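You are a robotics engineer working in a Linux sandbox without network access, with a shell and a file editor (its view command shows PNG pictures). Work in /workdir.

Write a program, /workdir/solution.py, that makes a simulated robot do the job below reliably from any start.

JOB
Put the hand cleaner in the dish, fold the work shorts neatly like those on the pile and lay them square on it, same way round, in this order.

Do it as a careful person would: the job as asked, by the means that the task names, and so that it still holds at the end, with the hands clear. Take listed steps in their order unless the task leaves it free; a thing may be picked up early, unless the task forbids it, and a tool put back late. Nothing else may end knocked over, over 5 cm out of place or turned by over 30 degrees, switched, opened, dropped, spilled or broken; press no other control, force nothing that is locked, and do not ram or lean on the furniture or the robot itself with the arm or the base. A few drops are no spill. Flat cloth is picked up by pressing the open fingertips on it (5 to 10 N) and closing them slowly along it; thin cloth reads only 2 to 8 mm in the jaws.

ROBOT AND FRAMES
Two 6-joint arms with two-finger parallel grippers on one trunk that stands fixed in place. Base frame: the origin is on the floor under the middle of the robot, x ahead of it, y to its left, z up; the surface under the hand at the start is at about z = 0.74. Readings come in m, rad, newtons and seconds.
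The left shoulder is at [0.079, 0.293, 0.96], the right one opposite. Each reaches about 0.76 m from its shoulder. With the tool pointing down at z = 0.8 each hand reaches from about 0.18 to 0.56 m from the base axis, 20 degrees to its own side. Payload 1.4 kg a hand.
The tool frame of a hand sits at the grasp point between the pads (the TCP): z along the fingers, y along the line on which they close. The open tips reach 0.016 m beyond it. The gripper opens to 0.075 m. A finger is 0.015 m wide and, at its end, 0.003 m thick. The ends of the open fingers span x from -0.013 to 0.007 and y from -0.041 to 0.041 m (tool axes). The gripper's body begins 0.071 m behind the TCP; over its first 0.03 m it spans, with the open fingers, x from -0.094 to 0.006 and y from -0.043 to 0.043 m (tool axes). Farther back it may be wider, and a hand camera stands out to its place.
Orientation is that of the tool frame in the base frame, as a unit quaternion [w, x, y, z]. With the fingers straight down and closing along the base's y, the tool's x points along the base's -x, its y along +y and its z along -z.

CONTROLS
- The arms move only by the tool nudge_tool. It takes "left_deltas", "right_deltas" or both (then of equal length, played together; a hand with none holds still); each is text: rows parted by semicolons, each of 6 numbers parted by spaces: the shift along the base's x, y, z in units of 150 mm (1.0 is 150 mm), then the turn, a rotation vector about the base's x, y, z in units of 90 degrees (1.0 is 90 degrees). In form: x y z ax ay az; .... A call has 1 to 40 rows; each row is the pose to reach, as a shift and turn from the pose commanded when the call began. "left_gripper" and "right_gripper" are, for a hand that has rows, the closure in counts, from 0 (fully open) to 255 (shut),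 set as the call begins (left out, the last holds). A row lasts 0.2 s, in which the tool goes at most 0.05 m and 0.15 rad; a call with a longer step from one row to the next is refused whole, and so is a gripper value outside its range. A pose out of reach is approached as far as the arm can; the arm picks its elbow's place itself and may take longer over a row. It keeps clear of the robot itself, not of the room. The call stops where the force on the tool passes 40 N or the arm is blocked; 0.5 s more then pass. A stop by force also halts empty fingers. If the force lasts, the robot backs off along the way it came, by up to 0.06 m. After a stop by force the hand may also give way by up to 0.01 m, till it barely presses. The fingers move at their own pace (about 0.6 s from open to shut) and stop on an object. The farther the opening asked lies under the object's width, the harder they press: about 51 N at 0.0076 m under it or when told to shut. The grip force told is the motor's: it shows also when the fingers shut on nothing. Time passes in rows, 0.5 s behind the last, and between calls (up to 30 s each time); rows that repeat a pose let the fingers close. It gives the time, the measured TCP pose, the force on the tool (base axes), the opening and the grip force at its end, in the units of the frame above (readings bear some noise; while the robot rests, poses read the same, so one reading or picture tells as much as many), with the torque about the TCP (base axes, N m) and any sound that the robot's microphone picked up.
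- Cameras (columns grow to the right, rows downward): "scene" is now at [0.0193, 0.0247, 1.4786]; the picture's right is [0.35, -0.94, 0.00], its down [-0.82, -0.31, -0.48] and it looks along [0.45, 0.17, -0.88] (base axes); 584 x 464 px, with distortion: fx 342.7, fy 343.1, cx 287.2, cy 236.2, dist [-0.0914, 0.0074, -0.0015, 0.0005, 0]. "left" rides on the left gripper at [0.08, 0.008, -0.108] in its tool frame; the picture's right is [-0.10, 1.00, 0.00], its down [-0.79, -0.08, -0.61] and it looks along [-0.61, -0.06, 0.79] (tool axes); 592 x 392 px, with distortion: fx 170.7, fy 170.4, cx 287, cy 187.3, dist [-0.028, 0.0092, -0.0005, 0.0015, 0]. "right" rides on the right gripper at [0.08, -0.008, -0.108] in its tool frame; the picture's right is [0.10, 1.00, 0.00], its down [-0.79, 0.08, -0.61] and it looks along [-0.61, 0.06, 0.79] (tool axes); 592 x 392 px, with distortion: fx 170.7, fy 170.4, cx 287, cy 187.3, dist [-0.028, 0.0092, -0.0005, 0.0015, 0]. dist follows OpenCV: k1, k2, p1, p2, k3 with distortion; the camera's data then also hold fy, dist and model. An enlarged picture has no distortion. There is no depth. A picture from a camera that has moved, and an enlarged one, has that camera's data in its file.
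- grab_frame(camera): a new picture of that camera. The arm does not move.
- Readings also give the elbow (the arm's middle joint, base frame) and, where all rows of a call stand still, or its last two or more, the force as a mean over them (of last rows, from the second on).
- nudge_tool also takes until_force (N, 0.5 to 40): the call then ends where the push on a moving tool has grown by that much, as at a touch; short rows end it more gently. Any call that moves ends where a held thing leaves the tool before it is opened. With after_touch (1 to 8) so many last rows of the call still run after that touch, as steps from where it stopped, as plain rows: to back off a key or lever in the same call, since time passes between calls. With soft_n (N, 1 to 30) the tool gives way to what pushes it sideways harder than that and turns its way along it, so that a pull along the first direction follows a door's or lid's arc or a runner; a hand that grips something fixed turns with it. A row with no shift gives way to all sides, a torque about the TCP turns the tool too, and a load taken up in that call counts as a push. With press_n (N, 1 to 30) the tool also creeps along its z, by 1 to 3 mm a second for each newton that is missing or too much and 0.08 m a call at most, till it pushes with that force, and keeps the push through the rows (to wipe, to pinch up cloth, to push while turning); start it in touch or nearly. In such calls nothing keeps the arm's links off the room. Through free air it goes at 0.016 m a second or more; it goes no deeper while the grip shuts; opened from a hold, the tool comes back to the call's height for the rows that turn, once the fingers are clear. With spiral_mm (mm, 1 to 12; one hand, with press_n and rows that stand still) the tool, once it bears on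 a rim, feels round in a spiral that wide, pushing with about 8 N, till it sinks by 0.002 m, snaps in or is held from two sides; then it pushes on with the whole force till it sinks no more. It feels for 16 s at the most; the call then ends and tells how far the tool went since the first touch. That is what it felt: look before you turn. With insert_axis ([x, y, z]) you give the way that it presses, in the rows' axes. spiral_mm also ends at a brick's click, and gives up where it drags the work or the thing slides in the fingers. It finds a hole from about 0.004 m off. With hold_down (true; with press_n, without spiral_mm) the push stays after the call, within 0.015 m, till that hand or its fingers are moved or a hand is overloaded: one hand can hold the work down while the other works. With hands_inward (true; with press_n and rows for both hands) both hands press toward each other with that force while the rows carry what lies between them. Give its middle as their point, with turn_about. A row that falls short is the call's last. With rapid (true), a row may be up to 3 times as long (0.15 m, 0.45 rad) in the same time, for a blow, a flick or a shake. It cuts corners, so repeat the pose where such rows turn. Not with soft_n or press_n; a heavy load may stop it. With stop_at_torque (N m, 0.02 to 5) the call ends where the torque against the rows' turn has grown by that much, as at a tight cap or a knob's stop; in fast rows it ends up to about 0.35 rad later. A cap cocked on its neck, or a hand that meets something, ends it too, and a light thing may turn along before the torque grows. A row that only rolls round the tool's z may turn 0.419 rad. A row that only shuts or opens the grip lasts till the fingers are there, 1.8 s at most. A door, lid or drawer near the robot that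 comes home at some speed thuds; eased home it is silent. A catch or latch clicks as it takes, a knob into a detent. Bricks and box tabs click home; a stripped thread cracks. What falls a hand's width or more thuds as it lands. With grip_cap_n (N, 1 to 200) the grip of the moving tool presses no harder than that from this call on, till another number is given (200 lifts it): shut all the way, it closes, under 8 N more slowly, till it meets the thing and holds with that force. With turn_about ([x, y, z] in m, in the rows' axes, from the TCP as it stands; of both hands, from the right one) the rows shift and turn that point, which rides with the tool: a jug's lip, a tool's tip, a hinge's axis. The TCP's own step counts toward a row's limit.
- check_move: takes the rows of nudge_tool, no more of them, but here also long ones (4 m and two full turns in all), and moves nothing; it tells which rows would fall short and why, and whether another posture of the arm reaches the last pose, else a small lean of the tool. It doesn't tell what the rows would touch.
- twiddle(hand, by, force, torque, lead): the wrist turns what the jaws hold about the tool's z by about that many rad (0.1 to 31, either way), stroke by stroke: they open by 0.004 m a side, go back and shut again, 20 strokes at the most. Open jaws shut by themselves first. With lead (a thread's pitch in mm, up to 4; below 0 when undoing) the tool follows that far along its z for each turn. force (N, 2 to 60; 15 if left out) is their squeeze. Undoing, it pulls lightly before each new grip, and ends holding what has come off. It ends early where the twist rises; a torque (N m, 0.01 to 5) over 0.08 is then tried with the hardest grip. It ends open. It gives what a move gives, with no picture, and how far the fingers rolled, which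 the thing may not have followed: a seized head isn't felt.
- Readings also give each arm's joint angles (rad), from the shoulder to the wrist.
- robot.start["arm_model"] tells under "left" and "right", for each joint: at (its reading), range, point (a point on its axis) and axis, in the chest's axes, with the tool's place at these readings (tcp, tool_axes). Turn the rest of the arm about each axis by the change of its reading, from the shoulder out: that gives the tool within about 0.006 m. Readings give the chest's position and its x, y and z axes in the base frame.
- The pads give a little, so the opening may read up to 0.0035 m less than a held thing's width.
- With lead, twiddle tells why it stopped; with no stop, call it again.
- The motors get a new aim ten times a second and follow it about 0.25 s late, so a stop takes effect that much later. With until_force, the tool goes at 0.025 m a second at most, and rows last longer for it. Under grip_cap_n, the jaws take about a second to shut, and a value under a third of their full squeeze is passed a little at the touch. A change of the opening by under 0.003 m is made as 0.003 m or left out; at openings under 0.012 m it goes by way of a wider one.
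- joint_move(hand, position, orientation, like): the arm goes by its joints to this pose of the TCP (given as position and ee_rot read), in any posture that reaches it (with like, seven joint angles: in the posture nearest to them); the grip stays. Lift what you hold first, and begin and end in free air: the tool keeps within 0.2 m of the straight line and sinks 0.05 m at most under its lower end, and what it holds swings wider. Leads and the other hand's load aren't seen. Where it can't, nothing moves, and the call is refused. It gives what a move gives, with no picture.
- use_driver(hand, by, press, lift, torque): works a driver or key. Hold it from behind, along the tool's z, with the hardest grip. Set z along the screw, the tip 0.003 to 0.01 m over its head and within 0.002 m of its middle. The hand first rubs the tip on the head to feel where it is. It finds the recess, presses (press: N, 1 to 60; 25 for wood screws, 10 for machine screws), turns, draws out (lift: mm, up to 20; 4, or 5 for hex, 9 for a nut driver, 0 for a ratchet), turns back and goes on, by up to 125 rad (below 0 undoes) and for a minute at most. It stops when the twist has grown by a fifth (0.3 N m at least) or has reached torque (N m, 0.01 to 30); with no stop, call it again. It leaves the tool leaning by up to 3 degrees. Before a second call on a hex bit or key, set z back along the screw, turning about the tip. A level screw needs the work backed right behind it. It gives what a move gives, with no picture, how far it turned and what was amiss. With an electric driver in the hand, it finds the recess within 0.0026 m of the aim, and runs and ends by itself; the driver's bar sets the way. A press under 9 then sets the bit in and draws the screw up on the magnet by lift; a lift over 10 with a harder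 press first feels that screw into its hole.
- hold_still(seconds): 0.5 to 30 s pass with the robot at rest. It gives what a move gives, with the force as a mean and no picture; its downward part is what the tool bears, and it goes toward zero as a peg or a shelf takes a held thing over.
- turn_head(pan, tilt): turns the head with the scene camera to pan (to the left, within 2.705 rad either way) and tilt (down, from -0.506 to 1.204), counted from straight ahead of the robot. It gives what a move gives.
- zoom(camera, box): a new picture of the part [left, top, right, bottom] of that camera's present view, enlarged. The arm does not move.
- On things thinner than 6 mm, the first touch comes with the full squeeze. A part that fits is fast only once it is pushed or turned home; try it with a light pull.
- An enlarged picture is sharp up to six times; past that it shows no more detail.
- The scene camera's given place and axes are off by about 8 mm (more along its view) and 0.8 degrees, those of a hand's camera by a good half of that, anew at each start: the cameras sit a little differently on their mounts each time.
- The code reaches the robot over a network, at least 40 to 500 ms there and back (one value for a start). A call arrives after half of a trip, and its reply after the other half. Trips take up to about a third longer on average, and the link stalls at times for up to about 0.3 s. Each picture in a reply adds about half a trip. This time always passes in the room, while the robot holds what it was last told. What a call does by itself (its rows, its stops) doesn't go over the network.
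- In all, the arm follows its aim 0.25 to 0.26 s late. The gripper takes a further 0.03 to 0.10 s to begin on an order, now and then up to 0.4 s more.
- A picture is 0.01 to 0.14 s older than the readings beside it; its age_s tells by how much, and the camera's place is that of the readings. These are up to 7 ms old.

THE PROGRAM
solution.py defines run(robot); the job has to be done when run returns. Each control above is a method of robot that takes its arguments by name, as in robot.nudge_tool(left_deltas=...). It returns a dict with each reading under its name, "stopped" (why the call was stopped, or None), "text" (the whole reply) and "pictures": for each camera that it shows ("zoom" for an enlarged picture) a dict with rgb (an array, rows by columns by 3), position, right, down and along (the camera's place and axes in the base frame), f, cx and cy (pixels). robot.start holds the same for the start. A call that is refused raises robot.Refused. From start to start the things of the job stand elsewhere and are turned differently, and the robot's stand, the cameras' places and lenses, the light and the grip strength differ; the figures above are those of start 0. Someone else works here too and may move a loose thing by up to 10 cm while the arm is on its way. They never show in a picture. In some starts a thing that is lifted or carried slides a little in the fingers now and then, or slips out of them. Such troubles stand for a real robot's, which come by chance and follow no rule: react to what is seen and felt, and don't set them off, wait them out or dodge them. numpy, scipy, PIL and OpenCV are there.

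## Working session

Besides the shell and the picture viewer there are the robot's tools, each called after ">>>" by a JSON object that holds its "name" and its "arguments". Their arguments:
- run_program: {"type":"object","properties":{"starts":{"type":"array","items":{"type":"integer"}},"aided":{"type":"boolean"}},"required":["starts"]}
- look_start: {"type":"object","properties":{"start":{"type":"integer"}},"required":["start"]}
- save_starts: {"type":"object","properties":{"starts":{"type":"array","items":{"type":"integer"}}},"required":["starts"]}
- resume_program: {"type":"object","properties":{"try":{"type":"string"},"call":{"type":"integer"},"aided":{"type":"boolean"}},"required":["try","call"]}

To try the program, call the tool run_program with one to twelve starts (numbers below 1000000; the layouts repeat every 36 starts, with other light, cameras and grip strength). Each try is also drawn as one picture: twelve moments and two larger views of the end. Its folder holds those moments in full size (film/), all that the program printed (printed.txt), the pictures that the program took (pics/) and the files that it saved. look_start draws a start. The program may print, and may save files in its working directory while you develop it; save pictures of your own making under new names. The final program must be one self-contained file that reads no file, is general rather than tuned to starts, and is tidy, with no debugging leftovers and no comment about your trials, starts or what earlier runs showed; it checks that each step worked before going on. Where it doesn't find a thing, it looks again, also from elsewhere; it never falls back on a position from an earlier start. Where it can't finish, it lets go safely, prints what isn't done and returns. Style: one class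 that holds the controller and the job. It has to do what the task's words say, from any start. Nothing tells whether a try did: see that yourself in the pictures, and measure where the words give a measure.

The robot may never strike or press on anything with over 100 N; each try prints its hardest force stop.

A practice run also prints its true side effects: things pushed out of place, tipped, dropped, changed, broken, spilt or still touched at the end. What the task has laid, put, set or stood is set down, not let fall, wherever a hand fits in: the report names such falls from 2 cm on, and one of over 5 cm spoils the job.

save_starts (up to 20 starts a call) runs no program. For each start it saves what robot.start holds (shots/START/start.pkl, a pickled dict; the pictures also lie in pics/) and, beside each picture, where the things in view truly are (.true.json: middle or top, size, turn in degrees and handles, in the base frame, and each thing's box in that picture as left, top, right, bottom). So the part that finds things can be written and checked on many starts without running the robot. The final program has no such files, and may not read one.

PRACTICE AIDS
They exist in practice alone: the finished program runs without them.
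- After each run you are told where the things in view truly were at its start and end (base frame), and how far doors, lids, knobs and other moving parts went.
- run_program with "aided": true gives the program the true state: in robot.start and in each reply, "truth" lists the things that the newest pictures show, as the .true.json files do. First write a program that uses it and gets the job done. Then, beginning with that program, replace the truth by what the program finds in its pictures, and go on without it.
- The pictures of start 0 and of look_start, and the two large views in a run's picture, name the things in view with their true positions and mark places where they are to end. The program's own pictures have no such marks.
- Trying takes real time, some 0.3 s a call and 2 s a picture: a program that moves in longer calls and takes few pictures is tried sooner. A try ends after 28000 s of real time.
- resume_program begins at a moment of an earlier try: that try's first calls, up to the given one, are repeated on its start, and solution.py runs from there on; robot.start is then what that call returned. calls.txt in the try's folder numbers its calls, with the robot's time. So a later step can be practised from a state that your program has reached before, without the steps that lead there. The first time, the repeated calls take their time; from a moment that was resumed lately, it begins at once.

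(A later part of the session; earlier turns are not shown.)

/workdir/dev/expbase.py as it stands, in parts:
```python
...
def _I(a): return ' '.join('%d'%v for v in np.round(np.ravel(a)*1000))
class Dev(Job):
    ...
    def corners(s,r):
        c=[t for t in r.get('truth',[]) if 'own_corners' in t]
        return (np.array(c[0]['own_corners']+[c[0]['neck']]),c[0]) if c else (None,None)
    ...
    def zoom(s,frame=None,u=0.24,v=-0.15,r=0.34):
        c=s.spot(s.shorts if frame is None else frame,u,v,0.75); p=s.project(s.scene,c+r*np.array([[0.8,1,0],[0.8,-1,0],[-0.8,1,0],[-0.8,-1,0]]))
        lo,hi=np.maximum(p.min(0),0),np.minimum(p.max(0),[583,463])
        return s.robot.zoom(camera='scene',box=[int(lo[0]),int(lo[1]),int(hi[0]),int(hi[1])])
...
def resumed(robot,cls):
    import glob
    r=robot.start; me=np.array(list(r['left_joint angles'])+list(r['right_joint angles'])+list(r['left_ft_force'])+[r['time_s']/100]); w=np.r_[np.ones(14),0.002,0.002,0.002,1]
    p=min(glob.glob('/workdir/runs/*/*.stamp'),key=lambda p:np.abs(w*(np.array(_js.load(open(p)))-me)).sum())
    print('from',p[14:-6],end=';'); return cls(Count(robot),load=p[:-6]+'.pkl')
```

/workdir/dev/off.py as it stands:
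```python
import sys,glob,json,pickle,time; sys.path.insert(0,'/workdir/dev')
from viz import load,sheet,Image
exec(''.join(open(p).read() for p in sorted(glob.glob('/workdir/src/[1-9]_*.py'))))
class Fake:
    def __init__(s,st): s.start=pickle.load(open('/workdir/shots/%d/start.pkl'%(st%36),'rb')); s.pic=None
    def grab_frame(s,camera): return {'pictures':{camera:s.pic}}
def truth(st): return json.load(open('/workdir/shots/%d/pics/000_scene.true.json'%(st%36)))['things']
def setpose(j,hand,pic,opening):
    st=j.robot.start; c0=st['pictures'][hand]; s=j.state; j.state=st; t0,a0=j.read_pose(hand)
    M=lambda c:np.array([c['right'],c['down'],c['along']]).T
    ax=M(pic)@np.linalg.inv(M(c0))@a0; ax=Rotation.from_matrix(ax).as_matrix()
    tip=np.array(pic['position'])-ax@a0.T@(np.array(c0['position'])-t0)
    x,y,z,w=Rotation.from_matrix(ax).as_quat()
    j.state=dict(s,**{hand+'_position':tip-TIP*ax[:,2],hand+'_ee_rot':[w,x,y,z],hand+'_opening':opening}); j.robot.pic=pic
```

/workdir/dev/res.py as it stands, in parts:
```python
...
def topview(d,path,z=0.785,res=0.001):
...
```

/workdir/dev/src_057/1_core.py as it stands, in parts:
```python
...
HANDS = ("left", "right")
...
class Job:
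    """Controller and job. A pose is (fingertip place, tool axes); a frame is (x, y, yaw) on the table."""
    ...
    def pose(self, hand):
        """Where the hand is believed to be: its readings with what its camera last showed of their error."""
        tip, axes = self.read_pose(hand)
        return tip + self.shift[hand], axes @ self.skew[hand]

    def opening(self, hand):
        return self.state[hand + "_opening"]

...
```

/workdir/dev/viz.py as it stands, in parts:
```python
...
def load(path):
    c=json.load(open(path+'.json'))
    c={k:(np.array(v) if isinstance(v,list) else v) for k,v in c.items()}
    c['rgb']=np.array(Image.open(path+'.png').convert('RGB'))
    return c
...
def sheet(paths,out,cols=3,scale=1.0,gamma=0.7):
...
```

```bash
cd /workdir; cat src/2_vision.py src/4_jar.py
```

```text
    # ------------------------------------------------------------------ vision

    def prepare(self, picture):
        """A picture with its blueness (tint, 0 on what is grey) and brightness."""
        view = {key: np.array(value) if isinstance(value, list) else value for key, value in picture.items()}
        smooth = cv2.GaussianBlur(view["rgb"].astype(np.float32), (0, 0), 0.6)
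        tint, light = np.log((smooth[..., 2] + 10) / (smooth[..., 0] + 10)), smooth.mean(2)
        grey = tint[(light > min(100, np.percentile(light, 70))) & (tint < 0.06)]
        view.update(tint=tint - (np.median(grey) if grey.size else 0), light=light)
        return view

    @staticmethod
    def moved(view, turn, shift, about):
        axes = {key: turn @ view[key] for key in ("right", "down", "along")}
        return dict(view, position=about + shift + turn @ (view["position"] - about), **axes)

    @staticmethod
    def lens(view):
        return np.array([[view["f"], 0, view["cx"]], [0, view["fy"], view["cy"]], [0, 0, 1]]), view["dist"]

    @staticmethod
    def project(view, points):
        offset = points - view["position"]
        depth = np.maximum(offset @ view["along"], 1e-3)
        x, y = (np.clip(offset @ view[axis] / depth, -2.4, 2.4) for axis in ("right", "down"))
        k1, k2, p1, p2, k3 = view["dist"]
        r = x * x + y * y
        gain = 1 + r * (k1 + r * (k2 + r * k3))
        return np.stack([view["cx"] + view["f"] * (x * gain + 2 * p1 * x * y + p2 * (r + 2 * x * x)),
                         view["cy"] + view["fy"] * (y * gain + 2 * p2 * x * y + p1 * (r + 2 * y * y))], -1)

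    def rays(self, view, pixels):
        flat = cv2.undistortPoints(np.array(pixels, float).reshape(-1, 1, 2), *self.lens(view))[:, 0]
        return flat[:, :1] * view["right"] + flat[:, 1:] * view["down"] + view["along"]

    @staticmethod
    def land(origin, rays, z):
        return origin + rays * (z - origin[2]) / np.minimum(rays[:, 2:], -1e-3)

    def top_view(self, view, image, z):
        pixels = self.project(view, np.dstack([GRID, np.full(GRID.shape[:2], z)])).astype(np.float32)
        return cv2.remap(image.astype(np.float32), pixels[..., 0], pixels[..., 1], cv2.INTER_LINEAR)

    @staticmethod
    def lookup(field, points):
        cells = np.moveaxis((points[..., :2] - GRID[0, 0]) / CELL, -1, 0)
        return ndimage.map_coordinates(field, cells, order=1, mode="nearest")

    @staticmethod
    def distances(mask):
        """The distance from a mask's rim, negative within it."""
        outside, inside = ndimage.distance_transform_edt(~mask), ndimage.distance_transform_edt(mask)
        return CELL * np.where(mask, 0.5 - inside, outside - 0.5)

    @staticmethod
    def off_polygon(polygon, points):
        """The distance from a clockwise polygon, negative within it."""
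        sides, offsets = np.roll(polygon, -1, 0) - polygon, points[:, None] - polygon
        share = np.clip((offsets * sides).sum(-1) / (sides * sides).sum(-1), 0, 1)
        gaps = np.linalg.norm(offsets - share[..., None] * sides, axis=-1)
        side, each = gaps.argmin(1), np.arange(len(points))
        cross = sides[side, 0] * offsets[each, side, 1] - sides[side, 1] * offsets[each, side, 0]
        return gaps[each, side] * np.sign(cross)

    @staticmethod
    def blobs(mask, least):
        """The connected parts of a mask, largest first."""
        labels, _ = ndimage.label(mask)
        sizes = np.bincount(labels.ravel())
        return [labels == k for k in np.argsort(-sizes) if k and sizes[k] >= least]

    @staticmethod
    def blue(view):
        return ndimage.binary_opening((view["tint"] > 0.18) & (view["light"] > 30), iterations=2)

    def cloth_edges(self, view):
        """Rays to where blue cloth ends against the bright table."""
        level = view["tint"] - 0.17
        bright = ndimage.maximum_filter(np.where(level < -0.08, view["light"], 0), 5)
        wanted = ndimage.binary_dilation(self.blue(view), iterations=2) & (bright > 0.55 * np.percentile(bright, 95))
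        pixels = []
        for down, right in ((0, 1), (1, 0)):
            here, there = level[:-1, :-1], np.roll(level, (-down, -right), (0, 1))[:-1, :-1]
            row, column = np.nonzero((here * there < 0) & wanted[:-1, :-1])
            share = here[row, column] / (here - there)[row, column]
            pixels.append(np.c_[column + share * right, row + share * down])
        pixels = np.concatenate(pixels)
        return self.rays(view, pixels) if len(pixels) else np.zeros((0, 3))

    def look(self):
        """A new, corrected picture of the scene camera."""
        view = self.prepare(self.robot.grab_frame(camera="scene")["pictures"]["scene"])
        self.scene = self.moved(view, self.turn(self.head_error[:3]), self.head_error[3:], view["position"])
        return self.scene

    def find_flat_shorts(self):
        """Fit the shorts' outline. Till they are handled, it also shows the scene camera's error in tilt and height."""
        view = self.scene
        doubt, slack = (0.02, 0.008) if self.grips else (1, 0.003)
        parts = self.blobs(self.top_view(view, self.blue(view), CLOTH_TOP) > 0.5, 0.15 / CELL ** 2)
        if not parts:
            return False
        rays = self.cloth_edges(view)
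        rays = rays[self.lookup(self.distances(parts[0]), self.land(view["position"], rays, CLOTH_TOP)) < 0.01][::3]

        def misses(x):
            points = self.land(view["position"] + x[3:6], rays @ self.turn(x[:3]).T, CLOTH_TOP)
            return self.off_polygon(OUTLINE, self.local(x[6:9], points)) - x[9]

        centre = GRID[parts[0]].mean(0)
        x = min((np.r_[np.zeros(6), centre - 0.22 * self.along(yaw)[:2], yaw, 0] for yaw in range(-180, 180, 10)),
                key=lambda guess: np.minimum(np.abs(misses(guess)), 0.05).sum())
        for noise in (0.02, 0.002):
            x = optimize.least_squares(
                lambda x: np.r_[np.arcsinh(misses(x) / noise), x[:6] / np.repeat([0.014, 0.009], 3) / doubt,
                                x[9] / 0.0005], x, x_scale=[0.01] * 8 + [1, 0.001]).x
        if np.percentile(np.abs(misses(x)), 70) > slack:
            return False
        self.shorts = x[6:9]
        self.head_error += x[:6]
        self.scene = self.moved(view, self.turn(x[:3]), x[3:6], view["position"])
        return True

    def find_pile(self):
        """The frame of the pile's top garment: its near left corner, and the way to its waistband."""
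        cloth = self.blue(self.scene) | ndimage.binary_dilation(self.orange(self.scene))
        low, high = (self.top_view(self.scene, cloth, z) > 0.5 for z in (CLOTH_TOP, PILE_TOP))
        flat = self.local(self.shorts, GRID)
        flat = (flat[..., 0] > -0.02) & (np.abs(flat[..., 1]) < self.half_width(flat[..., 0]) + 0.008)
        parts = [part for part in self.blobs(low & high & ~flat, 0.04 / CELL ** 2) if part.sum() < 0.11 / CELL ** 2]
        if not parts:
            return False
        footprint = ndimage.binary_fill_holes(parts[0])
        columns = np.nonzero(footprint.any(0))[0]
        columns = columns[int(0.5 * len(columns)):int(0.9 * len(columns))]
        far = GRID[len(GRID) - 1 - footprint[::-1, columns].argmax(0), columns]
        yaw = -np.degrees(np.arctan(np.polyfit(far[:, 1], far[:, 0], 1)[0]))
        frame = np.r_[far.mean(0), yaw]
        u, v = self.local(frame, GRID[footprint]).T
        self.pile = np.r_[self.spot(frame, -FOLDED_LENGTH + 0.004, v[np.abs(u + 0.1) < 0.05].max(), 0)[:2], yaw]
        self.pile_mask = footprint
        return True

    @staticmethod
    def half_width(u):
        return np.interp(u, HALF[4:-2, 0], HALF[4:-2, 1])

    def line_image(self, view):
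        """The sharp edges of grey things, each as the cosine and sine of twice its direction; shadows drop out."""
        down, right = np.gradient(view["light"] / np.percentile(view["light"], 90))
        steep = np.hypot(down, right)
        sharp = np.clip((steep - ndimage.grey_opening(steep, 5)) / 0.02, 0, 1)
        sharp[ndimage.binary_dilation(self.blue(view) | self.orange(view), iterations=3)] = 0
        twice = 2 * np.arctan2(right, -down)
        return np.dstack([sharp * np.cos(twice), sharp * np.sin(twice)]).astype(np.float32)

    def find_dish(self, view, near, radius, doubt):
        """The middle of the dish's floor: where its model, tried all about a place, lies best on the edges seen.

        The camera's height may be off by doubt, and its tilt by five times as many radians.
        """
        outward = np.array([[1, 0], [0, 1], [-1, 0], [0, -1]])
        square = outward[:, None] + np.linspace(-0.8, 0.8, 7)[:, None] * outward[:, None, ::-1]
        model = np.array([np.dstack([square * (DISH_HALF - inset), np.full((4, 7), z - DISH_FLOOR)])
                          for inset, z in ((0.001, DISH_RIM), (0.001, TABLE), (0.007, DISH_FLOOR + 0.002))])

        def scores(x, lines):
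            axes = (Rotation.from_rotvec(x[:, 3:] * [1, 1, 0]) * Rotation.from_rotvec(x[:, 3:] * [0, 0, 1])).as_matrix()
            pixels = self.project(view, x[:, None, :3] + model.reshape(-1, 3) @ axes.transpose(0, 2, 1))
            seen = cv2.remap(lines, pixels.astype(np.float32), None, cv2.INTER_LINEAR).reshape(-1, 3, 4, 7, 2).mean(3)
            way = (pixels[:, 6::7] - pixels[:, ::7]).reshape(-1, 3, 4, 2)
            twice = 2 * np.arctan2(way[..., 1], way[..., 0])
            rim, foot, floor = np.moveaxis(seen[..., 0] * np.cos(twice) + seen[..., 1] * np.sin(twice), 1, 0)
            facing = ((view["position"] - x[:, :3])[:, None] @ axes[..., :2] @ outward.T)[:, 0] > 0.05
            sides = np.sqrt(np.maximum(rim + np.where(facing, foot, floor), 0) / 2 + 0.01)
            edge_on = np.maximum(np.cos(twice[:, 0] - np.roll(twice[:, 0], 1, 1)).mean(1) - 0.4, 0)
            unlikely = (((x[:, 2:5] - [DISH_FLOOR, 0, 0]) / doubt / [1, 5, 5]) ** 2).sum(1)
            return sides.mean(1) - edge_on - 0.01 * unlikely

        random, lines = np.random.default_rng(0), self.line_image(view)
        x = np.r_[near[:2], DISH_FLOOR, 0, 0, 0] + random.uniform(-1, 1, (30000, 6)) * [
            radius, radius, doubt, 5 * doubt, 5 * doubt, np.pi]
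        pixel = np.linalg.norm(near - view["position"]) / view["f"]
        for step in np.geomspace(0.007, 0.0007, 14):
            x = x[np.argsort(-scores(x, cv2.GaussianBlur(lines, (0, 0), 0.5 + 0.6 * step / pixel)))[:200]]
            noise = step * np.array([1, 1, 50 * doubt, 400 * doubt, 400 * doubt, 20])
            x = np.r_[x, np.repeat(x, 12, 0) + noise * random.normal(size=(2400, 6))]
        return x[0] if scores(x[:1], lines)[0] > 0.63 else None

    @staticmethod
    def orange(view):
        return ndimage.binary_opening(view["tint"] < np.where(view["rgb"][..., 0] > 235, -0.25, -0.55))

    def find_jar(self, view, z, slack):
        """The foot of the hand cleaner, from its orange outline; its height is z, give or take slack."""
        parts = [part for part in self.blobs(self.orange(view), 60)[:4] if np.percentile(view["tint"][part], 25) < -1]
        if not parts:
            return None
        pixels = np.argwhere(parts[0])[:, ::-1]
        model = np.r_[JAR_RADIUS * RING, (JAR_RADIUS + 0.001) * RING + JAR_HEIGHT * UP]
        ray = self.rays(view, pixels.mean(0))[0]
        guess = view["position"] + ray * view["f"] * 0.055 / np.sqrt(len(pixels)) - JAR_HEIGHT / 2 * UP
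        extents = (pixels @ RING[:, :2].T).max(0) + 0.3
        return optimize.least_squares(
            lambda foot: np.r_[np.arcsinh((self.project(view, foot + model) @ RING[:, :2].T).max(0) - extents),
                               3 * (foot[2] - z) / slack], guess, x_scale=0.01).x

    def fit_mount(self, hand, view):
        """Learn the error of a hand camera's place from where it shows the open fingertips."""
        tip, axes = self.read_pose(hand)
        ends = np.array([tip + axes @ [0.007, side * (self.opening(hand) / 2 + 0.0025), 0] for side in (-1, 1)])
        dark = (np.abs(view["tint"] + 0.1) < 0.3) & (view["light"] < 0.55 * np.percentile(view["light"], 92))
        seen = []
        for u, v in self.project(view, ends).round().astype(int):
            window = ndimage.binary_opening(dark[v - 20:v + 31, u - 20:u + 21], np.ones((2, 2)))
            fingers = [part for part in self.blobs(window, 30) if part[-1].any() and not part[0].any()]
            if not fingers:
                return
            row, column = np.nonzero(fingers[0])
            seen.append([column[row <= row.min() + 2].mean() + u - 20, row.min() + v - 20.5])
        fit = optimize.least_squares(lambda x: np.r_[(self.project(view, ends - axes @ x) - seen).ravel(), x / 0.005],
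                                     np.zeros(3), x_scale=0.01)
        if fit.cost < 8:
            self.mount[hand] = fit.x

    def peer(self, hand):
        """A new picture of a hand's camera, placed where that hand is believed to be."""
        view = self.prepare(self.robot.grab_frame(camera=hand)["pictures"][hand])
        if self.mount[hand] is None and self.opening(hand) > 0.07:
            self.fit_mount(hand, view)
        tip, axes = self.read_pose(hand)
        if self.mount[hand] is not None:
            view["position"] = view["position"] + axes @ self.mount[hand]
        return self.moved(view, axes @ self.skew[hand] @ axes.T, self.shift[hand], tip)

    def map_cloth(self, thickness):
        """Note the outlines of the pile and of the shorts, as thick as given, for the hands to find their way by."""
        blue = self.blue(self.scene)
        levels = (CLOTH_TOP, CLOTH_TOP + thickness)
        shorts = np.all([self.top_view(self.scene, blue, z) > 0.5 for z in levels], 0)
        shorts &= ~ndimage.binary_dilation(self.pile_mask, iterations=8)
        self.shorts_mask = (self.blobs(shorts, 1) or [shorts])[0]
        self.landmarks = [(self.distances(self.shorts_mask), levels),
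                          (self.distances(self.pile_mask), (CLOTH_TOP, PILE_TOP - 0.004))]
        light = self.top_view(self.scene, np.where(blue, 255, self.scene["light"]), CLOTH_TOP)
        self.hidden = ndimage.binary_dilation((light < 0.5 * np.percentile(light[light < 250], 90))
                                              & (GRID[..., 0] < 0.24), iterations=8).astype(float)

    def locate(self, hand):
        """Find where a hand truly is, by laying the cloth's edges in its picture on those of the scene camera."""
        view = self.peer(hand)
        tip, axes = self.pose(hand)
        lever, rays = view["position"] - tip, self.cloth_edges(view)
        points = self.land(view["position"], rays, CLOTH_TOP)
        ranges = np.linalg.norm(points - view["position"], axis=1)
        keep = np.nonzero((ranges < 0.55) & (self.lookup(self.hidden, points) < 0.5))[0]
        if len(keep) < 60:
            return False
        keep = keep[::1 + len(keep) // 300]
        rays, noise = rays[keep], 0.001 + 0.005 * ranges[keep] ** 2 / (view["position"][2] - TABLE)

        def misses(x):
            turn = self.turn(x[:3])
            origin, turned = tip + x[3:] + turn @ lever, rays @ turn.T
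            return np.min([self.lookup(field, self.land(origin, turned, z))
                           for field, levels in self.landmarks for z in levels], 0) / noise

        def cost(x, blur):
            lost = misses(x) / blur
            return np.r_[0.3 * np.sign(lost) * np.sqrt(np.log1p(lost ** 2)), x[:3] / 0.06, x[3:5] / 0.015,
                         (x[5] + self.shift[hand][2]) / 0.004]

        fits = []
        for roll, pitch in ((0, 0), (0.07, 0), (-0.07, 0), (0, 0.07), (0, -0.07)):
            x = np.r_[roll, pitch, np.zeros(4)]
            for blur in (8, 3, 1):
                x = optimize.least_squares(cost, x, args=(blur,), x_scale=[0.05] * 3 + [0.01] * 3, max_nfev=25).x
            fits.append((np.mean(np.abs(misses(x)) < 2), x))
            if fits[-1][0] > 0.92:
                break
        share, x = min(fits, key=lambda fit: np.sum(cost(fit[1], 1) ** 2))
        if share < 0.7:
            return False
        self.shift[hand] = self.shift[hand] + x[3:]
        self.skew[hand] = self.read_pose(hand)[1].T @ self.turn(x[:3]) @ axes
        return True


    # ------------------------------------------------------------ hand cleaner

    def jar_and_dish(self):
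        """The hand cleaner's foot and the dish's floor in the last scene picture, each None if it doesn't show."""
        foot = self.find_jar(self.scene, PILE_TOP, 1e-4)
        if foot is not None and self.lookup(self.distances(self.pile_mask), foot[None])[0] > -0.005:
            foot = self.find_jar(self.scene, DISH_FLOOR, 1e-4)
        dish = self.find_dish(self.scene, self.spot(self.pile, 0.38, -0.03, DISH_FLOOR), 0.27, 0.001)
        return foot, None if dish is None else dish[:3]

    def take_jar(self, foot, pitch):
        """Grip the hand cleaner from above and behind, led by the hand's camera, and lift it off."""
        gap = 0.06
        self.move({"right": (np.array([0.38, -0.31, 1.02]), self.attitude(0, 30))}, opening=WIDE)
        for _ in range(8):
            bearing, distance = self.bearing("right", foot)
            axes = self.attitude(bearing - np.interp(distance, [0.24, 0.38], [55, 0]), pitch)
            goal = {"right": (foot + (JAR_GRIP + 0.8 * gap) * UP + (TIP - 0.003 - gap) * axes[:, 2], axes)}
            self.move(goal, 0.2 if gap > 0.05 else 0.08)
            self.settle(goal, 0.003 + 0.1 * gap)
            expected, foot = foot, self.find_jar(self.peer("right"), foot[2], 0.03)
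            if foot is None:
                return False
            if np.linalg.norm(foot - expected) > 0.014 + 0.4 * gap:
                gap = 0.06
                self.rise(["right"], 0.04)
            elif gap:
                gap = 0.035 if gap > 0.05 else 0
            else:
                self.stay(["right"], 3, 0.0)
                self.rise(["right"], 0.025, 0.08)
                return self.holds_jar()
        return False

    def holds_jar(self):
        return 0.04 < self.opening("right") < 0.062

    def carry_jar(self, goal, axes, held, speed):
        """Take the hand cleaner's foot to a place in short legs, which keep the arm's sag small."""
        tip, start = self.pose("right")
        for pose in self.subdivide({"right": [(tip, start), (goal - axes @ held, axes)]}, 0.13, 1)["right"]:
            self.move({"right": pose}, speed)
            if not self.holds_jar():
                return False
        self.settle({"right": pose}, 0.004)
        return self.holds_jar()

    def jar_in_hand(self, view):
        """The held hand cleaner's foot from the fingertips, in tool axes."""
        tip, axes = self.pose("right")
        foot = self.find_jar(view, tip[2] - 0.025, 0.05)
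        return axes.T @ (-0.025 * UP if foot is None else foot - tip)

    def stand_jar(self, dish, pitch):
        """Carry the hand cleaner low to the dish, aim anew by the hand's camera and set it on the dish's floor."""
        held = self.jar_in_hand(self.peer("right"))
        for _ in range(4):
            bearing, distance = self.bearing("right", dish)
            axes = self.attitude(bearing, pitch)
            short = np.interp(distance, [0.68, 0.71], [0, 0.006]) * self.along(bearing)
            if not self.carry_jar(dish - short + 0.055 * UP, axes, held, 0.12):
                return False
            view, tip = self.peer("right"), self.pose("right")[0]
            held, seen = self.jar_in_hand(view), self.find_dish(view, dish, 0.11, 0.012)
            if seen is None:
                return False
            expected, dish = dish, tip + self.turn(-seen[3:] * [1, 1, 0]) @ (seen[:3] - tip)
            if np.linalg.norm(dish - expected) > 0.035:
                continue
            if not self.carry_jar(dish - short + 0.028 * UP, axes, held, 0.06):
                return False
            for _ in range(2):
                self.move({"right": (dish - short - 0.005 * UP - axes @ held, axes)}, 0.04)
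                tip, reached = self.pose("right")
                height = (tip + reached @ held - dish)[2]
                if height < 0.001:
                    break
            if height < 0.011:
                return True
            self.rise(["right"], 0.03)
        return False

    def put_jar_in_dish(self):
        for _ in range(6):
            if not self.survey():
                return False
            foot, self.dish = self.jar_and_dish()
            if foot is None or self.dish is None:
                return False
            if np.linalg.norm(foot - self.dish) < 0.022:
                return True
            pitch = np.interp(self.bearing("right", self.dish)[1], [0.52, 0.6, 0.66, 0.71], [25, 35, 48, 58])
            if self.take_jar(foot, min(pitch, 50)):
                tip, axes = self.pose("right")
                if not self.stand_jar(self.dish, pitch) and self.holds_jar():
                    self.move({"right": (tip + 0.01 * UP, axes)}, 0.1)
                    self.move({"right": (tip - 0.027 * UP, axes)}, 0.04)
            self.stay(["right"], 3, 0.07)
            tip, axes = self.pose("right")
            self.move({"right": (tip + 0.05 * UP - 0.05 * axes[:, 2], axes)}, 0.1)
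        return False
```

```bash
cd /workdir; ls dev; cat dev/build.sh; cat dev/f1.py; cat dev/expbase.py; cat dev/res.py; ls runs | tail -5; ls runs/068
```

```text
base.py
build.sh
c1.py
cal.pkl
count
e1.py
e10.py
e11.py
e12.py
e13.py
e14.py
e15.py
e16.py
e17.py
e18.py
e19.py
e2.py
e3.py
e4.py
e5.py
e6.py
e7.py
e8.py
e9.py
expbase.py
f1.py
k2.py
k3.py
k4.py
k5.py
k6.py
k7.py
kin.py
last.py
off.py
res.py
s.py
show.py
src_030
src_057
sv.py
t1.py
t10.py
t11.py
t12.py
t13.py
t14.py
t15.py
t16.py
t17.py
t2.py
t3.py
t4.py
t5.py
t6.py
t7.py
t8.py
t9.py
v1.py
v2.py
v3.py
v4.py
v5.py
viz.py
z.py
zs.py
#!/bin/bash
cd /workdir; cat src/[1-8]_*.py dev/expbase.py dev/$1.py > solution.py; python -m py_compile solution.py && echo built
def run(robot):
    Dev(Count(robot)).run()


import pickle as _pk, json as _js, os as _os
def _I(a): return ' '.join('%d'%v for v in np.round(np.ravel(a)*1000))
class Dev(Job):
    def __init__(s, robot, load=None):
        if load:
            s.__dict__.update(_pk.load(open(load,'rb'))); s.robot=robot; s.state=robot.start
        else:
            Job.__init__(s, robot); s.truths()
    def truths(s):
        T=s.robot.start.get('truth',[]); c=[t for t in T if 'own_corners' in t]
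        def far(i):
            U=_js.load(open('/workdir/shots/%d/pics/000_scene.true.json'%i))['things']; D={t['name']:t for t in U if 'centre' in t and not t['name'].startswith('folded')}
            p=_pk.load(open('/workdir/shots/%d/start.pkl'%i,'rb'))
            return sum(np.abs(np.array(t['centre'])-D[t['name']]['centre']).sum() for t in T if t['name'] in D and 'centre' in t)+0.1*np.abs(np.array(p['left_position'])-s.robot.start['left_position']).sum()+0.1*np.abs(np.array(p['right_position'])-s.robot.start['right_position']).sum()
        s.layout=min(range(36),key=far); U=_js.load(open('/workdir/shots/%d/pics/000_scene.true.json'%s.layout))['things']
        C=np.array([t for t in U if 'own_corners' in t][0]['own_corners'])[:,:2]; h=(C[0]+C[1])/2; w=(C[2]+C[3])/2; s.tf=np.r_[h,np.degrees(np.arctan2(*(w-h)[::-1]))]
        pl=max([t for t in U if t['name'].startswith('folded')],key=lambda t:t['centre'][2]); f=np.r_[pl['centre'][:2],pl['yaw']+90]; s.pf=np.r_[s.spot(f,-0.139,0.158,0)[:2],f[2]]
    def save(s,name):
        open(name+'.stamp','w').write(_js.dumps(list(s.state['left_joint angles'])+list(s.state['right_joint angles'])+list(s.state['left_ft_force'])+[s.state['time_s']/100]))
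        _pk.dump({k:v for k,v in s.__dict__.items() if k not in ('robot','state')},open(name+'.pkl','wb'))
        print(' [%s %d]'%(name,s.robot.n),end='')
    def send(s,*a,**k):
        Job.send(s,*a,**k)
        for l in s.state['text'].split('\n'):
            if not l.startswith(('time_s','left_','right_','chest','head pan','left joints','right joints','hardest press','stops so far')): print(' !%d'%s.robot.n,l[:1]+('B' if 'body' in l else 'R') if 'out of reach' in l else l[:120],end=';')
    def note(s,tag,hands=HANDS):
        print(' %s '%tag+' | '.join('%s z%d op%.1f'%(_I(s.local(s.pile if tag[0]=='u' else s.shorts,s.pose(h)[0])),s.pose(h)[0][2]*1000,s.opening(h)*1000) for h in hands),end=';')
    def locate(s,hand):
        ok=Job.locate(s,hand)
        if not ok: print(' loc',hand,'FAILED',end=';')
        return ok
    def cloth_has_moved(s):
        before = ndimage.binary_dilation(s.blue(s.scene), iterations=4); r=Job.cloth_has_moved(s)
        n=(s.blue(s.scene)&~before).sum(); n>200 and print(' new%d'%n,end=';'); return r
    def stay(s,hands,rows,opening=None,**k):
        w=lambda:' | '.join('%d,%.1f'%(s.local(s.shorts,s.pose(h)[0])[0]*1000,np.degrees(np.arcsin(s.pose(h)[1][2,1]))) for h in hands)
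        two='press_n' in k and k['press_n']>10 and len(hands)==2
        if two and opening is None: print('\n touch',w(),end=';')
        Job.stay(s,hands,rows,opening,**k)
        if two: print(' press' if opening is None else ' shut',w(),end=';')
    def pinch(s,goals,*a):
        Job.pinch(s,goals,*a); print(' pinch',' '.join('%.1f'%(s.opening(h)*1000) for h in goals),end=';')
    def find_waist_rims(s):
        r=Job.find_waist_rims(s); print(' rim',r and _I(r[0]-r[1]),end=''); return r
    def find_waistband(s):
        r=Job.find_waistband(s); print(' band',r if r is None else _I(r),'at',_I(s.local(s.pile,np.array([s.pose(h)[0] for h in HANDS]))),end=';'); return r
    def put_jar_in_dish(s):
        r=Job.put_jar_in_dish(s); print('layout',s.layout,'jar',r,end=';'); s.save('jar'); return r
    def halve_shorts(s):
        r=Job.halve_shorts(s); s.halved(); print(' crease',_I(s.crease),end=';'); s.save('half'); return r
    def take_fold(s):
        r=Job.take_fold(s); s.nspan=0
        if r:
            P,t=s.corners(s.zoom())
            if P is not None: print(' drawn',' / '.join(_I(d) for d in s.local(s.lower,P)-s.before),end=';')
        s.save('held'); return r
    def span(s,*a):
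        s.nspan=getattr(s,'nspan',99)+1
        if s.nspan==-5:
            P,t=s.corners(s.robot.zoom(camera='scene',box=[200,100,583,400]))
            if P is not None:
                T=np.array([s.pose(h)[0] for h in HANDS]); e=T[0]-T[1]; d=np.linalg.norm(e); e/=d; Q=P-T[1]; al=Q@e
                print('\n HANG drop',_I(np.linalg.norm(Q-al[:,None]*e,axis=1)),'along',_I(al),'apart %d'%(d*1000),end=';')
        return Job.span(s,*a)
    def smooth_fold(s,*a):
        Job.smooth_fold(s,*a)
    def square_up(s,*a):
        s.save('draped'); Job.square_up(s,*a); s.save('square')
    def stack_shorts(s):
        r=Job.stack_shorts(s); s.result(); return r
    def side(s):
        g=(s.spot(s.pile,0.075,0.07,0.80),s.attitude(s.pile[2]-90,38)); s.move({'left':[(np.array([0.38,0.3,1.0]),s.attitude(0,25)),(g[0]+[0.03,0.05,0.1],g[1]),g]},opening=WIDE)
        v=s.peer('left'); p=s.project(v,s.spot(s.pile,0.03,-0.1,0.79)); s.robot.zoom(camera='left',box=[int(p[0]-75),int(p[1]-45),int(p[0]+75),int(p[1]+45)]); s.rise(['left'],0.1)
    def corners(s,r):
        c=[t for t in r.get('truth',[]) if 'own_corners' in t]
        return (np.array(c[0]['own_corners']+[c[0]['neck']]),c[0]) if c else (None,None)
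    def halved(s):
        """truth of the top half in the lower half's frame, and that frame against the one seen"""
        P,t=s.corners(s.zoom())
        if P is None: return
        way=P[2,:2]-P[1,:2]; yaw=np.degrees(np.arctan2(way[1],way[0])-np.arctan2(0.120,0.485)); f=np.r_[s.spot(np.r_[P[1,:2],yaw],0,0.317,0)[:2],yaw]
        s.lower=f; L=s.before=s.local(f,P); print('\n HALF hem',_I(L[0]-L[1]),'waist',_I(L[3]-L[2]),'top',t['top_z'],'slid',_I(s.local(s.tf,f)),'%.1f'%(yaw-s.tf[2]),'seen yaw err %.1f'%(s.shorts[2]-yaw),end=';')
    def zoom(s,frame=None,u=0.24,v=-0.15,r=0.34):
        c=s.spot(s.shorts if frame is None else frame,u,v,0.75); p=s.project(s.scene,c+r*np.array([[0.8,1,0],[0.8,-1,0],[-0.8,1,0],[-0.8,-1,0]]))
        lo,hi=np.maximum(p.min(0),0),np.minimum(p.max(0),[583,463])
        return s.robot.zoom(camera='scene',box=[int(lo[0]),int(lo[1]),int(hi[0]),int(hi[1])])
    def result(s):
        P,t=s.corners(s.zoom(s.pile,0.15,-0.16,0.28))
        if P is not None:
            L=s.local(s.pf,P); print(' RESULT hems',_I(L[0]),'/',_I(L[1]),'waists',_I(L[3]),'/',_I(L[2]),'neck',_I(L[4]),'top',t['top_z'],'m',_I((0.485-L[2,0]+L[1,0])/2))
    def snap(s,u): pass
    def variant(s,tag):
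        for k in range(999):
            try: _os.makedirs('/workdir/dev/count/%s/%d'%(tag,k)); return k
            except FileExistsError: pass
class Count:
    def __init__(s,r,n=0): s.r=r; s.start=r.start; s.Refused=r.Refused; s.n=n
    def __getattr__(s,k):
        f=getattr(s.r,k)
        def g(**kw):
            s.n+=1; return f(**kw)
        return g
np.set_printoptions(precision=3,suppress=True)

def resumed(robot,cls):
    import glob
    r=robot.start; me=np.array(list(r['left_joint angles'])+list(r['right_joint angles'])+list(r['left_ft_force'])+[r['time_s']/100]); w=np.r_[np.ones(14),0.002,0.002,0.002,1]
    p=min(glob.glob('/workdir/runs/*/*.stamp'),key=lambda p:np.abs(w*(np.array(_js.load(open(p)))-me)).sum())
    print('from',p[14:-6],end=';'); return cls(Count(robot),load=p[:-6]+'.pkl')
# top views of the last zoom of each try in the true pile frame: res.py prefix [index]
import sys,glob,os,pickle,re; sys.path.insert(0,'/workdir/dev')
from off import *
from viz import proj
from k5 import frames
def topview(d,path,z=0.785,res=0.001):
    st=int(re.search(r'start(\d+)',d).group(1)); j=Job(Fake(st)); S,P=frames(j,st)
    c=load(path[:-4]); pk=sorted(glob.glob(d+'/*.pkl'))
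    if pk:
        e=pickle.load(open(pk[0],'rb'))['head_error']; c=j.moved(c,j.turn(e[:3]),e[3:],c['position'])
    U,V=np.meshgrid(np.arange(0.36,-0.06,-res),np.arange(0.06,-0.38,-res),indexing='ij')
    uv=proj(c,j.spot(P,U[...,None],V[...,None],z)).astype(np.float32)
    im=cv2.remap(c['rgb'],uv[...,0],uv[...,1],cv2.INTER_LINEAR); im=(255*(im/255.)**0.65).astype(np.uint8)
    q=lambda u,v:(int((0.06-v)/res),int((0.36-u)/res))
    cv2.rectangle(im,q(0,0),q(0.278,-0.317),(255,255,0),1)
    cv2.putText(im,d.split('/')[-1],(4,14),0,0.5,(255,0,0),1)
    return im
if __name__=='__main__':
    ds=[d for p in sys.argv[1].split(',') for d in sorted(glob.glob('/workdir/runs/%s*'%p),key=os.path.getmtime)]; sel=sys.argv[2] if len(sys.argv)>2 else '-1:'
    ims=[topview(d,p) for d in ds for p in eval('sorted(glob.glob(d+"/pics/*zoom.png"))[%s]'%sel)]
    sheet(ims,'/workdir/pics/a.png',min(len(ims),int(sys.argv[3]) if len(sys.argv)>3 else 4),float(sys.argv[4]) if len(sys.argv)>4 else 1.0)
068_start20
068_start21
068_start24
068_start3
068_start35ls: cannot access 'runs/068': No such file or directory
```

```bash
cd /workdir/dev; python res.py 068 -1: 3 1.0; ls ../runs/068_start21 ../runs/068_start21/pics | head -60; cat ../runs/068_start21/printed.txt
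```

```text
../runs/068_start21:
calls.txt
draped.pkl
draped.stamp
film
film.png
half.pkl
half.stamp
held.pkl
held.stamp
jar.pkl
jar.stamp
pics
printed.txt
solution.py
square.pkl
square.stamp

../runs/068_start21/pics:
000_left.json
000_left.png
000_right.json
000_right.png
000_scene.json
000_scene.png
004_scene.json
004_scene.png
008_right.json
008_right.png
010_right.json
010_right.png
012_right.json
012_right.png
016_right.json
016_right.png
021_right.json
021_right.png
036_scene.json
036_scene.png
039_left.json
039_left.png
043_left.json
043_left.png
044_right.json
044_right.png
049_scene.json
049_scene.png
050_left.json
050_left.png
062_scene.json
062_scene.png
066_scene.json
066_scene.png
068_scene.json
068_scene.png
075_scene.json
075_scene.png
076_zoom.json
076_zoom.png
079_scene.json
layout 21 jar True; [jar 29] pinch 7.8; rim 212 rim 194 rim 189
 HALF hem -9 30 waist -9 9 top 0.768 slid -4 0 0.9 seen yaw err -0.6; crease 5; [half 62]
 touch 205,-0.1 | 206,-0.0; press 207,0.1 | 208,0.4; shut 219,2.7 | 219,2.6; pinch 7.8 8.7; drawn 36 0 / 30 8 / -37 0 / -38 -2 / -38 -1; [held 73] [draped 83] band 287 11 at 59 -40 57 -264; band 279 3 at 50 -41 40 -263; band 270 0 at 40 -41 28 -263; [square 98] !99 lB; RESULT hems 201 -274 / 215 -289 waists 258 -194 / 273 -196 neck 270 -4 top 0.802 m 214
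Done.
```

View /workdir/pics/a.png

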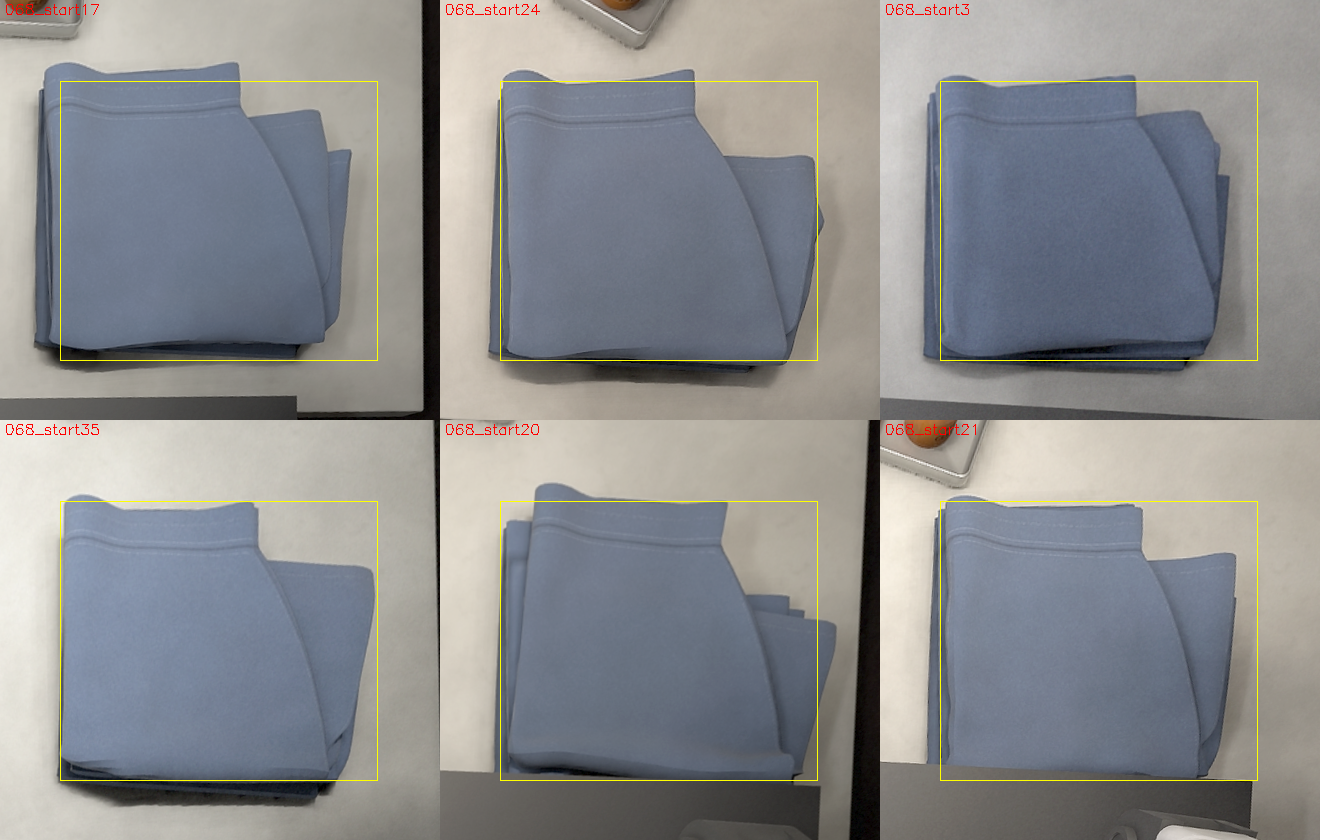

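```bash
cd /workdir/dev; cat > p0.py <<'E'
import sys; sys.path.insert(0,'/workdir/dev')
from res import *
ims=[]
for st in (17,3,35):
    d='/workdir/runs/068_start%d'%st
    p=sorted(glob.glob(d+'/pics/*scene.png'))[2]
    ims.append(topview(d,p,z=0.765))
sheet(ims,'/workdir/pics/a.png',3,1.0)
E
python p0.py; cat /workdir/shots/3/pics/000_scene.true.json | python -c "
import json,sys
for t in json.load(sys.stdin)['things']: print({k:v for k,v in t.items() if k not in ('box',)})"
```

```text
{'name': 'hand cleaner', 'centre': [0.367, -0.229, 0.798], 'size': [0.055, 0.055, 0.052], 'yaw': -87.0, 'tilt': 0, 'foot_top_z': [0.772, 0.824]}
{'name': 'dish', 'top': [0.697, -0.221, 0.744], 'size': [0.098, 0.088], 'yaw': -113.0}
{'name': 'blue work shorts', 'centre': [0.468, 0.24, 0.743], 'corners': [[0.247, -0.089, 0.746], [0.72, 0.054, 0.747], [0.699, 0.447, 0.751], [0.214, 0.544, 0.746]], 'top_z': 0.758, 'own_corners': [[0.214, 0.544, 0.746], [0.247, -0.089, 0.746], [0.72, 0.054, 0.747], [0.699, 0.447, 0.751]], 'lies_open': 1.0, 'neck': [0.71, 0.252, 0.742]}
{'name': 'folded blue shorts', 'centre': [0.373, -0.272, 0.764], 'size': [0.317, 0.278, 0.016], 'yaw': -86.0, 'tilt': 0, 'foot_top_z': [0.756, 0.772]}
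{'name': 'folded blue shorts', 'centre': [0.355, -0.273, 0.748], 'size': [0.317, 0.278, 0.016], 'yaw': -88.0, 'tilt': 0, 'foot_top_z': [0.737, 0.758]}
```

View /workdir/pics/a.png

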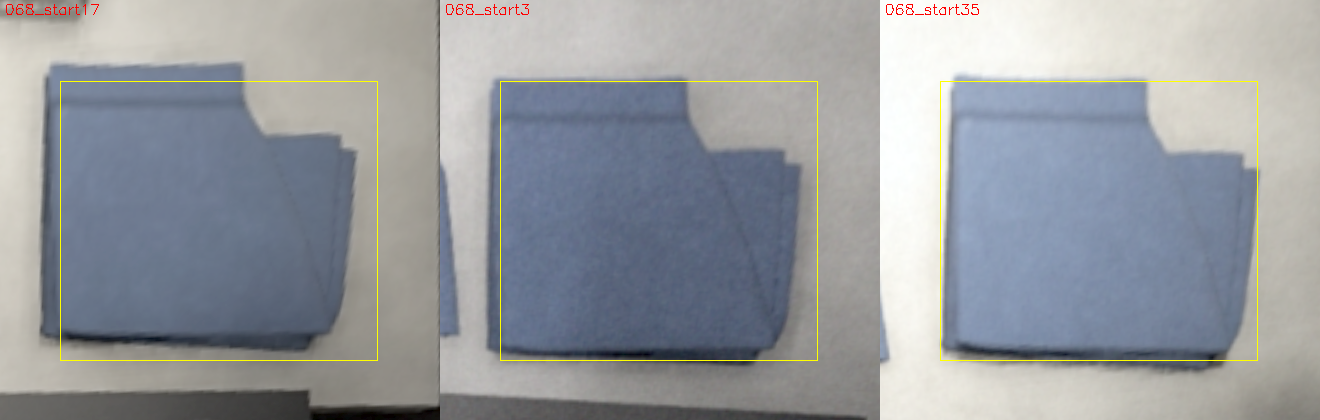

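```bash
cd /workdir/dev; cat > e20.py <<'E'

class E(Dev):
    def probe(s,tag):
        P,t=s.corners(s.robot.zoom(camera='scene',box=[100,100,583,440]))
        T=np.array([s.pose(h)[0] for h in HANDS]); e=T[0]-T[1]; d=np.linalg.norm(e); e/=d
        pull=(-e@s.state['left_ft_force'],e@s.state['right_ft_force'])
        if P is None: print('\n',tag,'-',end=''); return
        Q=P-T[1]; al=Q@e; dr=np.linalg.norm(Q-al[:,None]*e,axis=1)
        print('\n %s ap%d pull%d,%d dz%d op%.1f,%.1f al'%(tag,d*1000,pull[0],pull[1],(T[0,2]-T[1,2])*1000,s.opening('left')*1000,s.opening('right')*1000),_I(al),'dr',_I(dr),'dif %d'%((al[2]-al[1])*1000),end='')
    def span(s,*a):
        s.nspan+=1
        if s.nspan in (1,3,5,7,9,10,11): s.probe('s%d'%s.nspan)
        return Job.span(s,*a)
    def take_fold(s):
        s.nspan=0; return True
    def find_waistband(s): return Job.find_waistband(s)
    def square_up(s,*a):
        Job.square_up(s,*a); s.probe('sq')
    def stack_shorts(s):
        print(' whole',_I(s.grips['left'][1]-s.grips['right'][1]),'grips',_I(s.grips['left']),'/',_I(s.grips['right']),'crease',_I(s.crease),end='')
        Dev.stack_shorts(s)
def run(robot):
    resumed(robot,E).stack_shorts()
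E
./build.sh e20; grep -h -o "\[held [0-9]*\]" ../runs/068_start{21,17,20,24,3,35}/printed.txt; for s in 17 20 24 3 35; do cat ../runs/068_start$s/printed.txt; done
```

```text
built
[held 73]
[held 67]
[held 65]
[held 69]
[held 71]
[held 70]
layout 17 jar True; [jar 26] pinch 3.6; rim 202 rim 187
 HALF hem 13 -2 waist -2 4 top 0.771 slid -13 -4 1.5 seen yaw err -0.7; crease 2; [half 56]
 touch 206,0.2 | 208,0.2; press 205,0.2 | 210,0.5; shut 217,2.7 | 220,2.5; pinch 8.0 6.3; drawn 35 -4 / 31 2 / -36 6 / -36 5 / -39 4; [held 67] [draped 77] band 297 -1 at 58 -42 57 -261; band 279 3 at 40 -37 35 -256; band 272 1 at 31 -35 23 -254; [square 93] RESULT hems 184 -301 / 232 -277 waists 267 -183 / 277 -184 neck 266 6 top 0.8 m 220
Done.
layout 20 jar True; [jar 26] pinch 3.7; rim 211 rim 189
 HALF hem 0 7 waist -5 6 top 0.768 slid -6 -2 1.2 seen yaw err -1.2; crease 0; [half 56]
 touch 205,0.2 | 206,-0.7; press 206,0.3 | 208,-0.4; shut 216,2.7 | 216,0.8; pinch 7.9 9.0; drawn 36 2 / 36 5 / -37 9 / -38 7 / -41 8; [held 65] [draped 75] band 303 -34 at 61 -46 59 -236; !92 lB; !93 lB; [square 93] RESULT hems 145 -330 / 164 -331 waists 274 -206 / 285 -217 neck 296 -25 top 0.819 m 182
Done.
layout 24 jar True; [jar 26] pinch 4.0; rim 199 rim 191
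 HALF hem 18 -4 waist 1 9 top 0.766 slid -5 -1 1.0 seen yaw err -0.4; crease 2; [half 58]
 touch 209,0.8 | 205,-0.2; press 209,0.8 | 205,-0.3; shut 223,3.6 | 221,2.7; pinch 7.8 8.2; drawn 28 6 / 28 7 / -29 9 / -32 8 / -37 7; [held 69] [draped 79] band 292 -10 at 59 -43 56 -256; band 275 -1 at 40 -34 38 -247; [square 89] RESULT hems 143 -312 / 192 -315 waists 271 -186 / 277 -192 neck 267 0 top 0.801 m 200
Done.
layout 3 jar True; [jar 28] pinch 3.5; rim 207 rim 189
 HALF hem 2 2 waist -4 2 top 0.767 slid -3 1 0.9 seen yaw err 0.2; crease 4; [half 59]
 touch 204,-0.1 | 208,-0.2; press 204,-0.1 | 210,0.3; shut 216,2.5 | 222,2.7; pinch 7.7 6.7; drawn 28 8 / 19 13 / -31 9 / -37 3 / -42 5; [held 71] [draped 81] band 295 -24 at 59 -43 57 -266; band 273 -7 at 36 -29 38 -253; [square 93] RESULT hems 209 -279 / 245 -277 waists 270 -197 / 280 -191 neck 270 -5 top 0.803 m 225
Done.
layout 35 jar True; [jar 28] pinch 3.7; rim 201 rim 196
 HALF hem 12 12 waist 0 16 top 0.773 slid -10 -1 1.5 seen yaw err -1.9; crease 1; [half 60]
 touch 206,0.3 | 207,0.0; press 207,0.5 | 209,0.3; shut 221,3.4 | 216,1.8; pinch 8.8 8.8; drawn 30 8 / 29 4 / -31 7 / -32 6 / -38 7; [held 70] [draped 80] band 295 -7 at 59 -40 56 -245; band 272 6 at 38 -36 34 -239; [square 93] RESULT hems 179 -286 / 209 -306 waists 262 -175 / 271 -187 neck 267 10 top 0.802 m 212
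Done.
```

>>> {"name": "resume_program", "arguments": {"try": "068_start3", "call": 71, "aided": true}}

```text
start 3: the program ran to its end; ended at 177 s after 42 calls; force stops 0; side effects: none; picture: runs/069_start3/film.png
truly, at the start (base frame, m): hand cleaner middle [0.367, -0.229, 0.798], turned -87.0 degrees; dish top [0.697, -0.221, 0.744], turned -113.0 degrees; blue work shorts middle [0.468, 0.24, 0.743], its own corners (two of the hem, then the upper outer ends) [[0.214, 0.544, 0.746], [0.247, -0.089, 0.746], [0.72, 0.054, 0.747], [0.699, 0.447, 0.751]], the middle of its top edge [0.71, 0.252, 0.742], 100% lying open; folded blue shorts middle [0.373, -0.272, 0.764], turned -86.0 degrees; folded blue shorts middle [0.355, -0.273, 0.748], turned -88.0 degrees
truly, at the end (base frame, m): hand cleaner middle [0.696, -0.224, 0.77], turned -69.0 degrees; dish top [0.697, -0.221, 0.744], turned -113.0 degrees; blue work shorts middle [0.361, -0.25, 0.781], its own corners (two of the hem, then the upper outer ends) [[0.425, -0.384, 0.773], [0.479, -0.389, 0.764], [0.519, -0.292, 0.773], [0.504, -0.301, 0.791]], the middle of its top edge [0.493, -0.111, 0.795], 30% lying open; folded blue shorts middle [0.373, -0.272, 0.764], turned -86.0 degrees
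from 068_start3/held; whole 221 grips 204 -35 / 206 -257 crease 4
 s1 ap216 pull0,1 dz17 op7.4,6.7 al -59 -57 45 43 232 dr 181 192 236 226 231 dif 101
 s3 ap221 pull3,2 dz0 op7.2,6.2 al -54 -41 47 38 222 dr 188 215 242 222 235 dif 87
 s5 ap216 pull6,4 dz5 op7.0,6.2 al -51 -43 42 34 202 dr 191 212 242 220 234 dif 84
 s7 ap219 pull-4,4 dz2 op7.0,6.2 al -26 -42 45 36 205 dr 199 211 240 217 231 dif 86
 s9 ap222 pull3,1 dz-5 op7.0,6.2 al -26 -30 49 40 232 dr 182 211 218 221 221 dif 78
 s10 ap223 pull5,2 dz11 op6.9,6.1 al -30 -38 38 33 224 dr 117 162 204 212 220 dif 76
 s11 ap224 pull-7,4 dz0 op6.7,6.1 al -22 -30 49 44 232 dr 110 166 218 223 227 dif 78
 sq ap224 pull3,0 dz1 op6.9,6.1 al -32 -43 48 41 230 dr 137 191 242 225 235 dif 90 RESULT hems 183 -273 / 237 -282 waists 268 -196 / 283 -188 neck 270 -6 top 0.802 m 219
```

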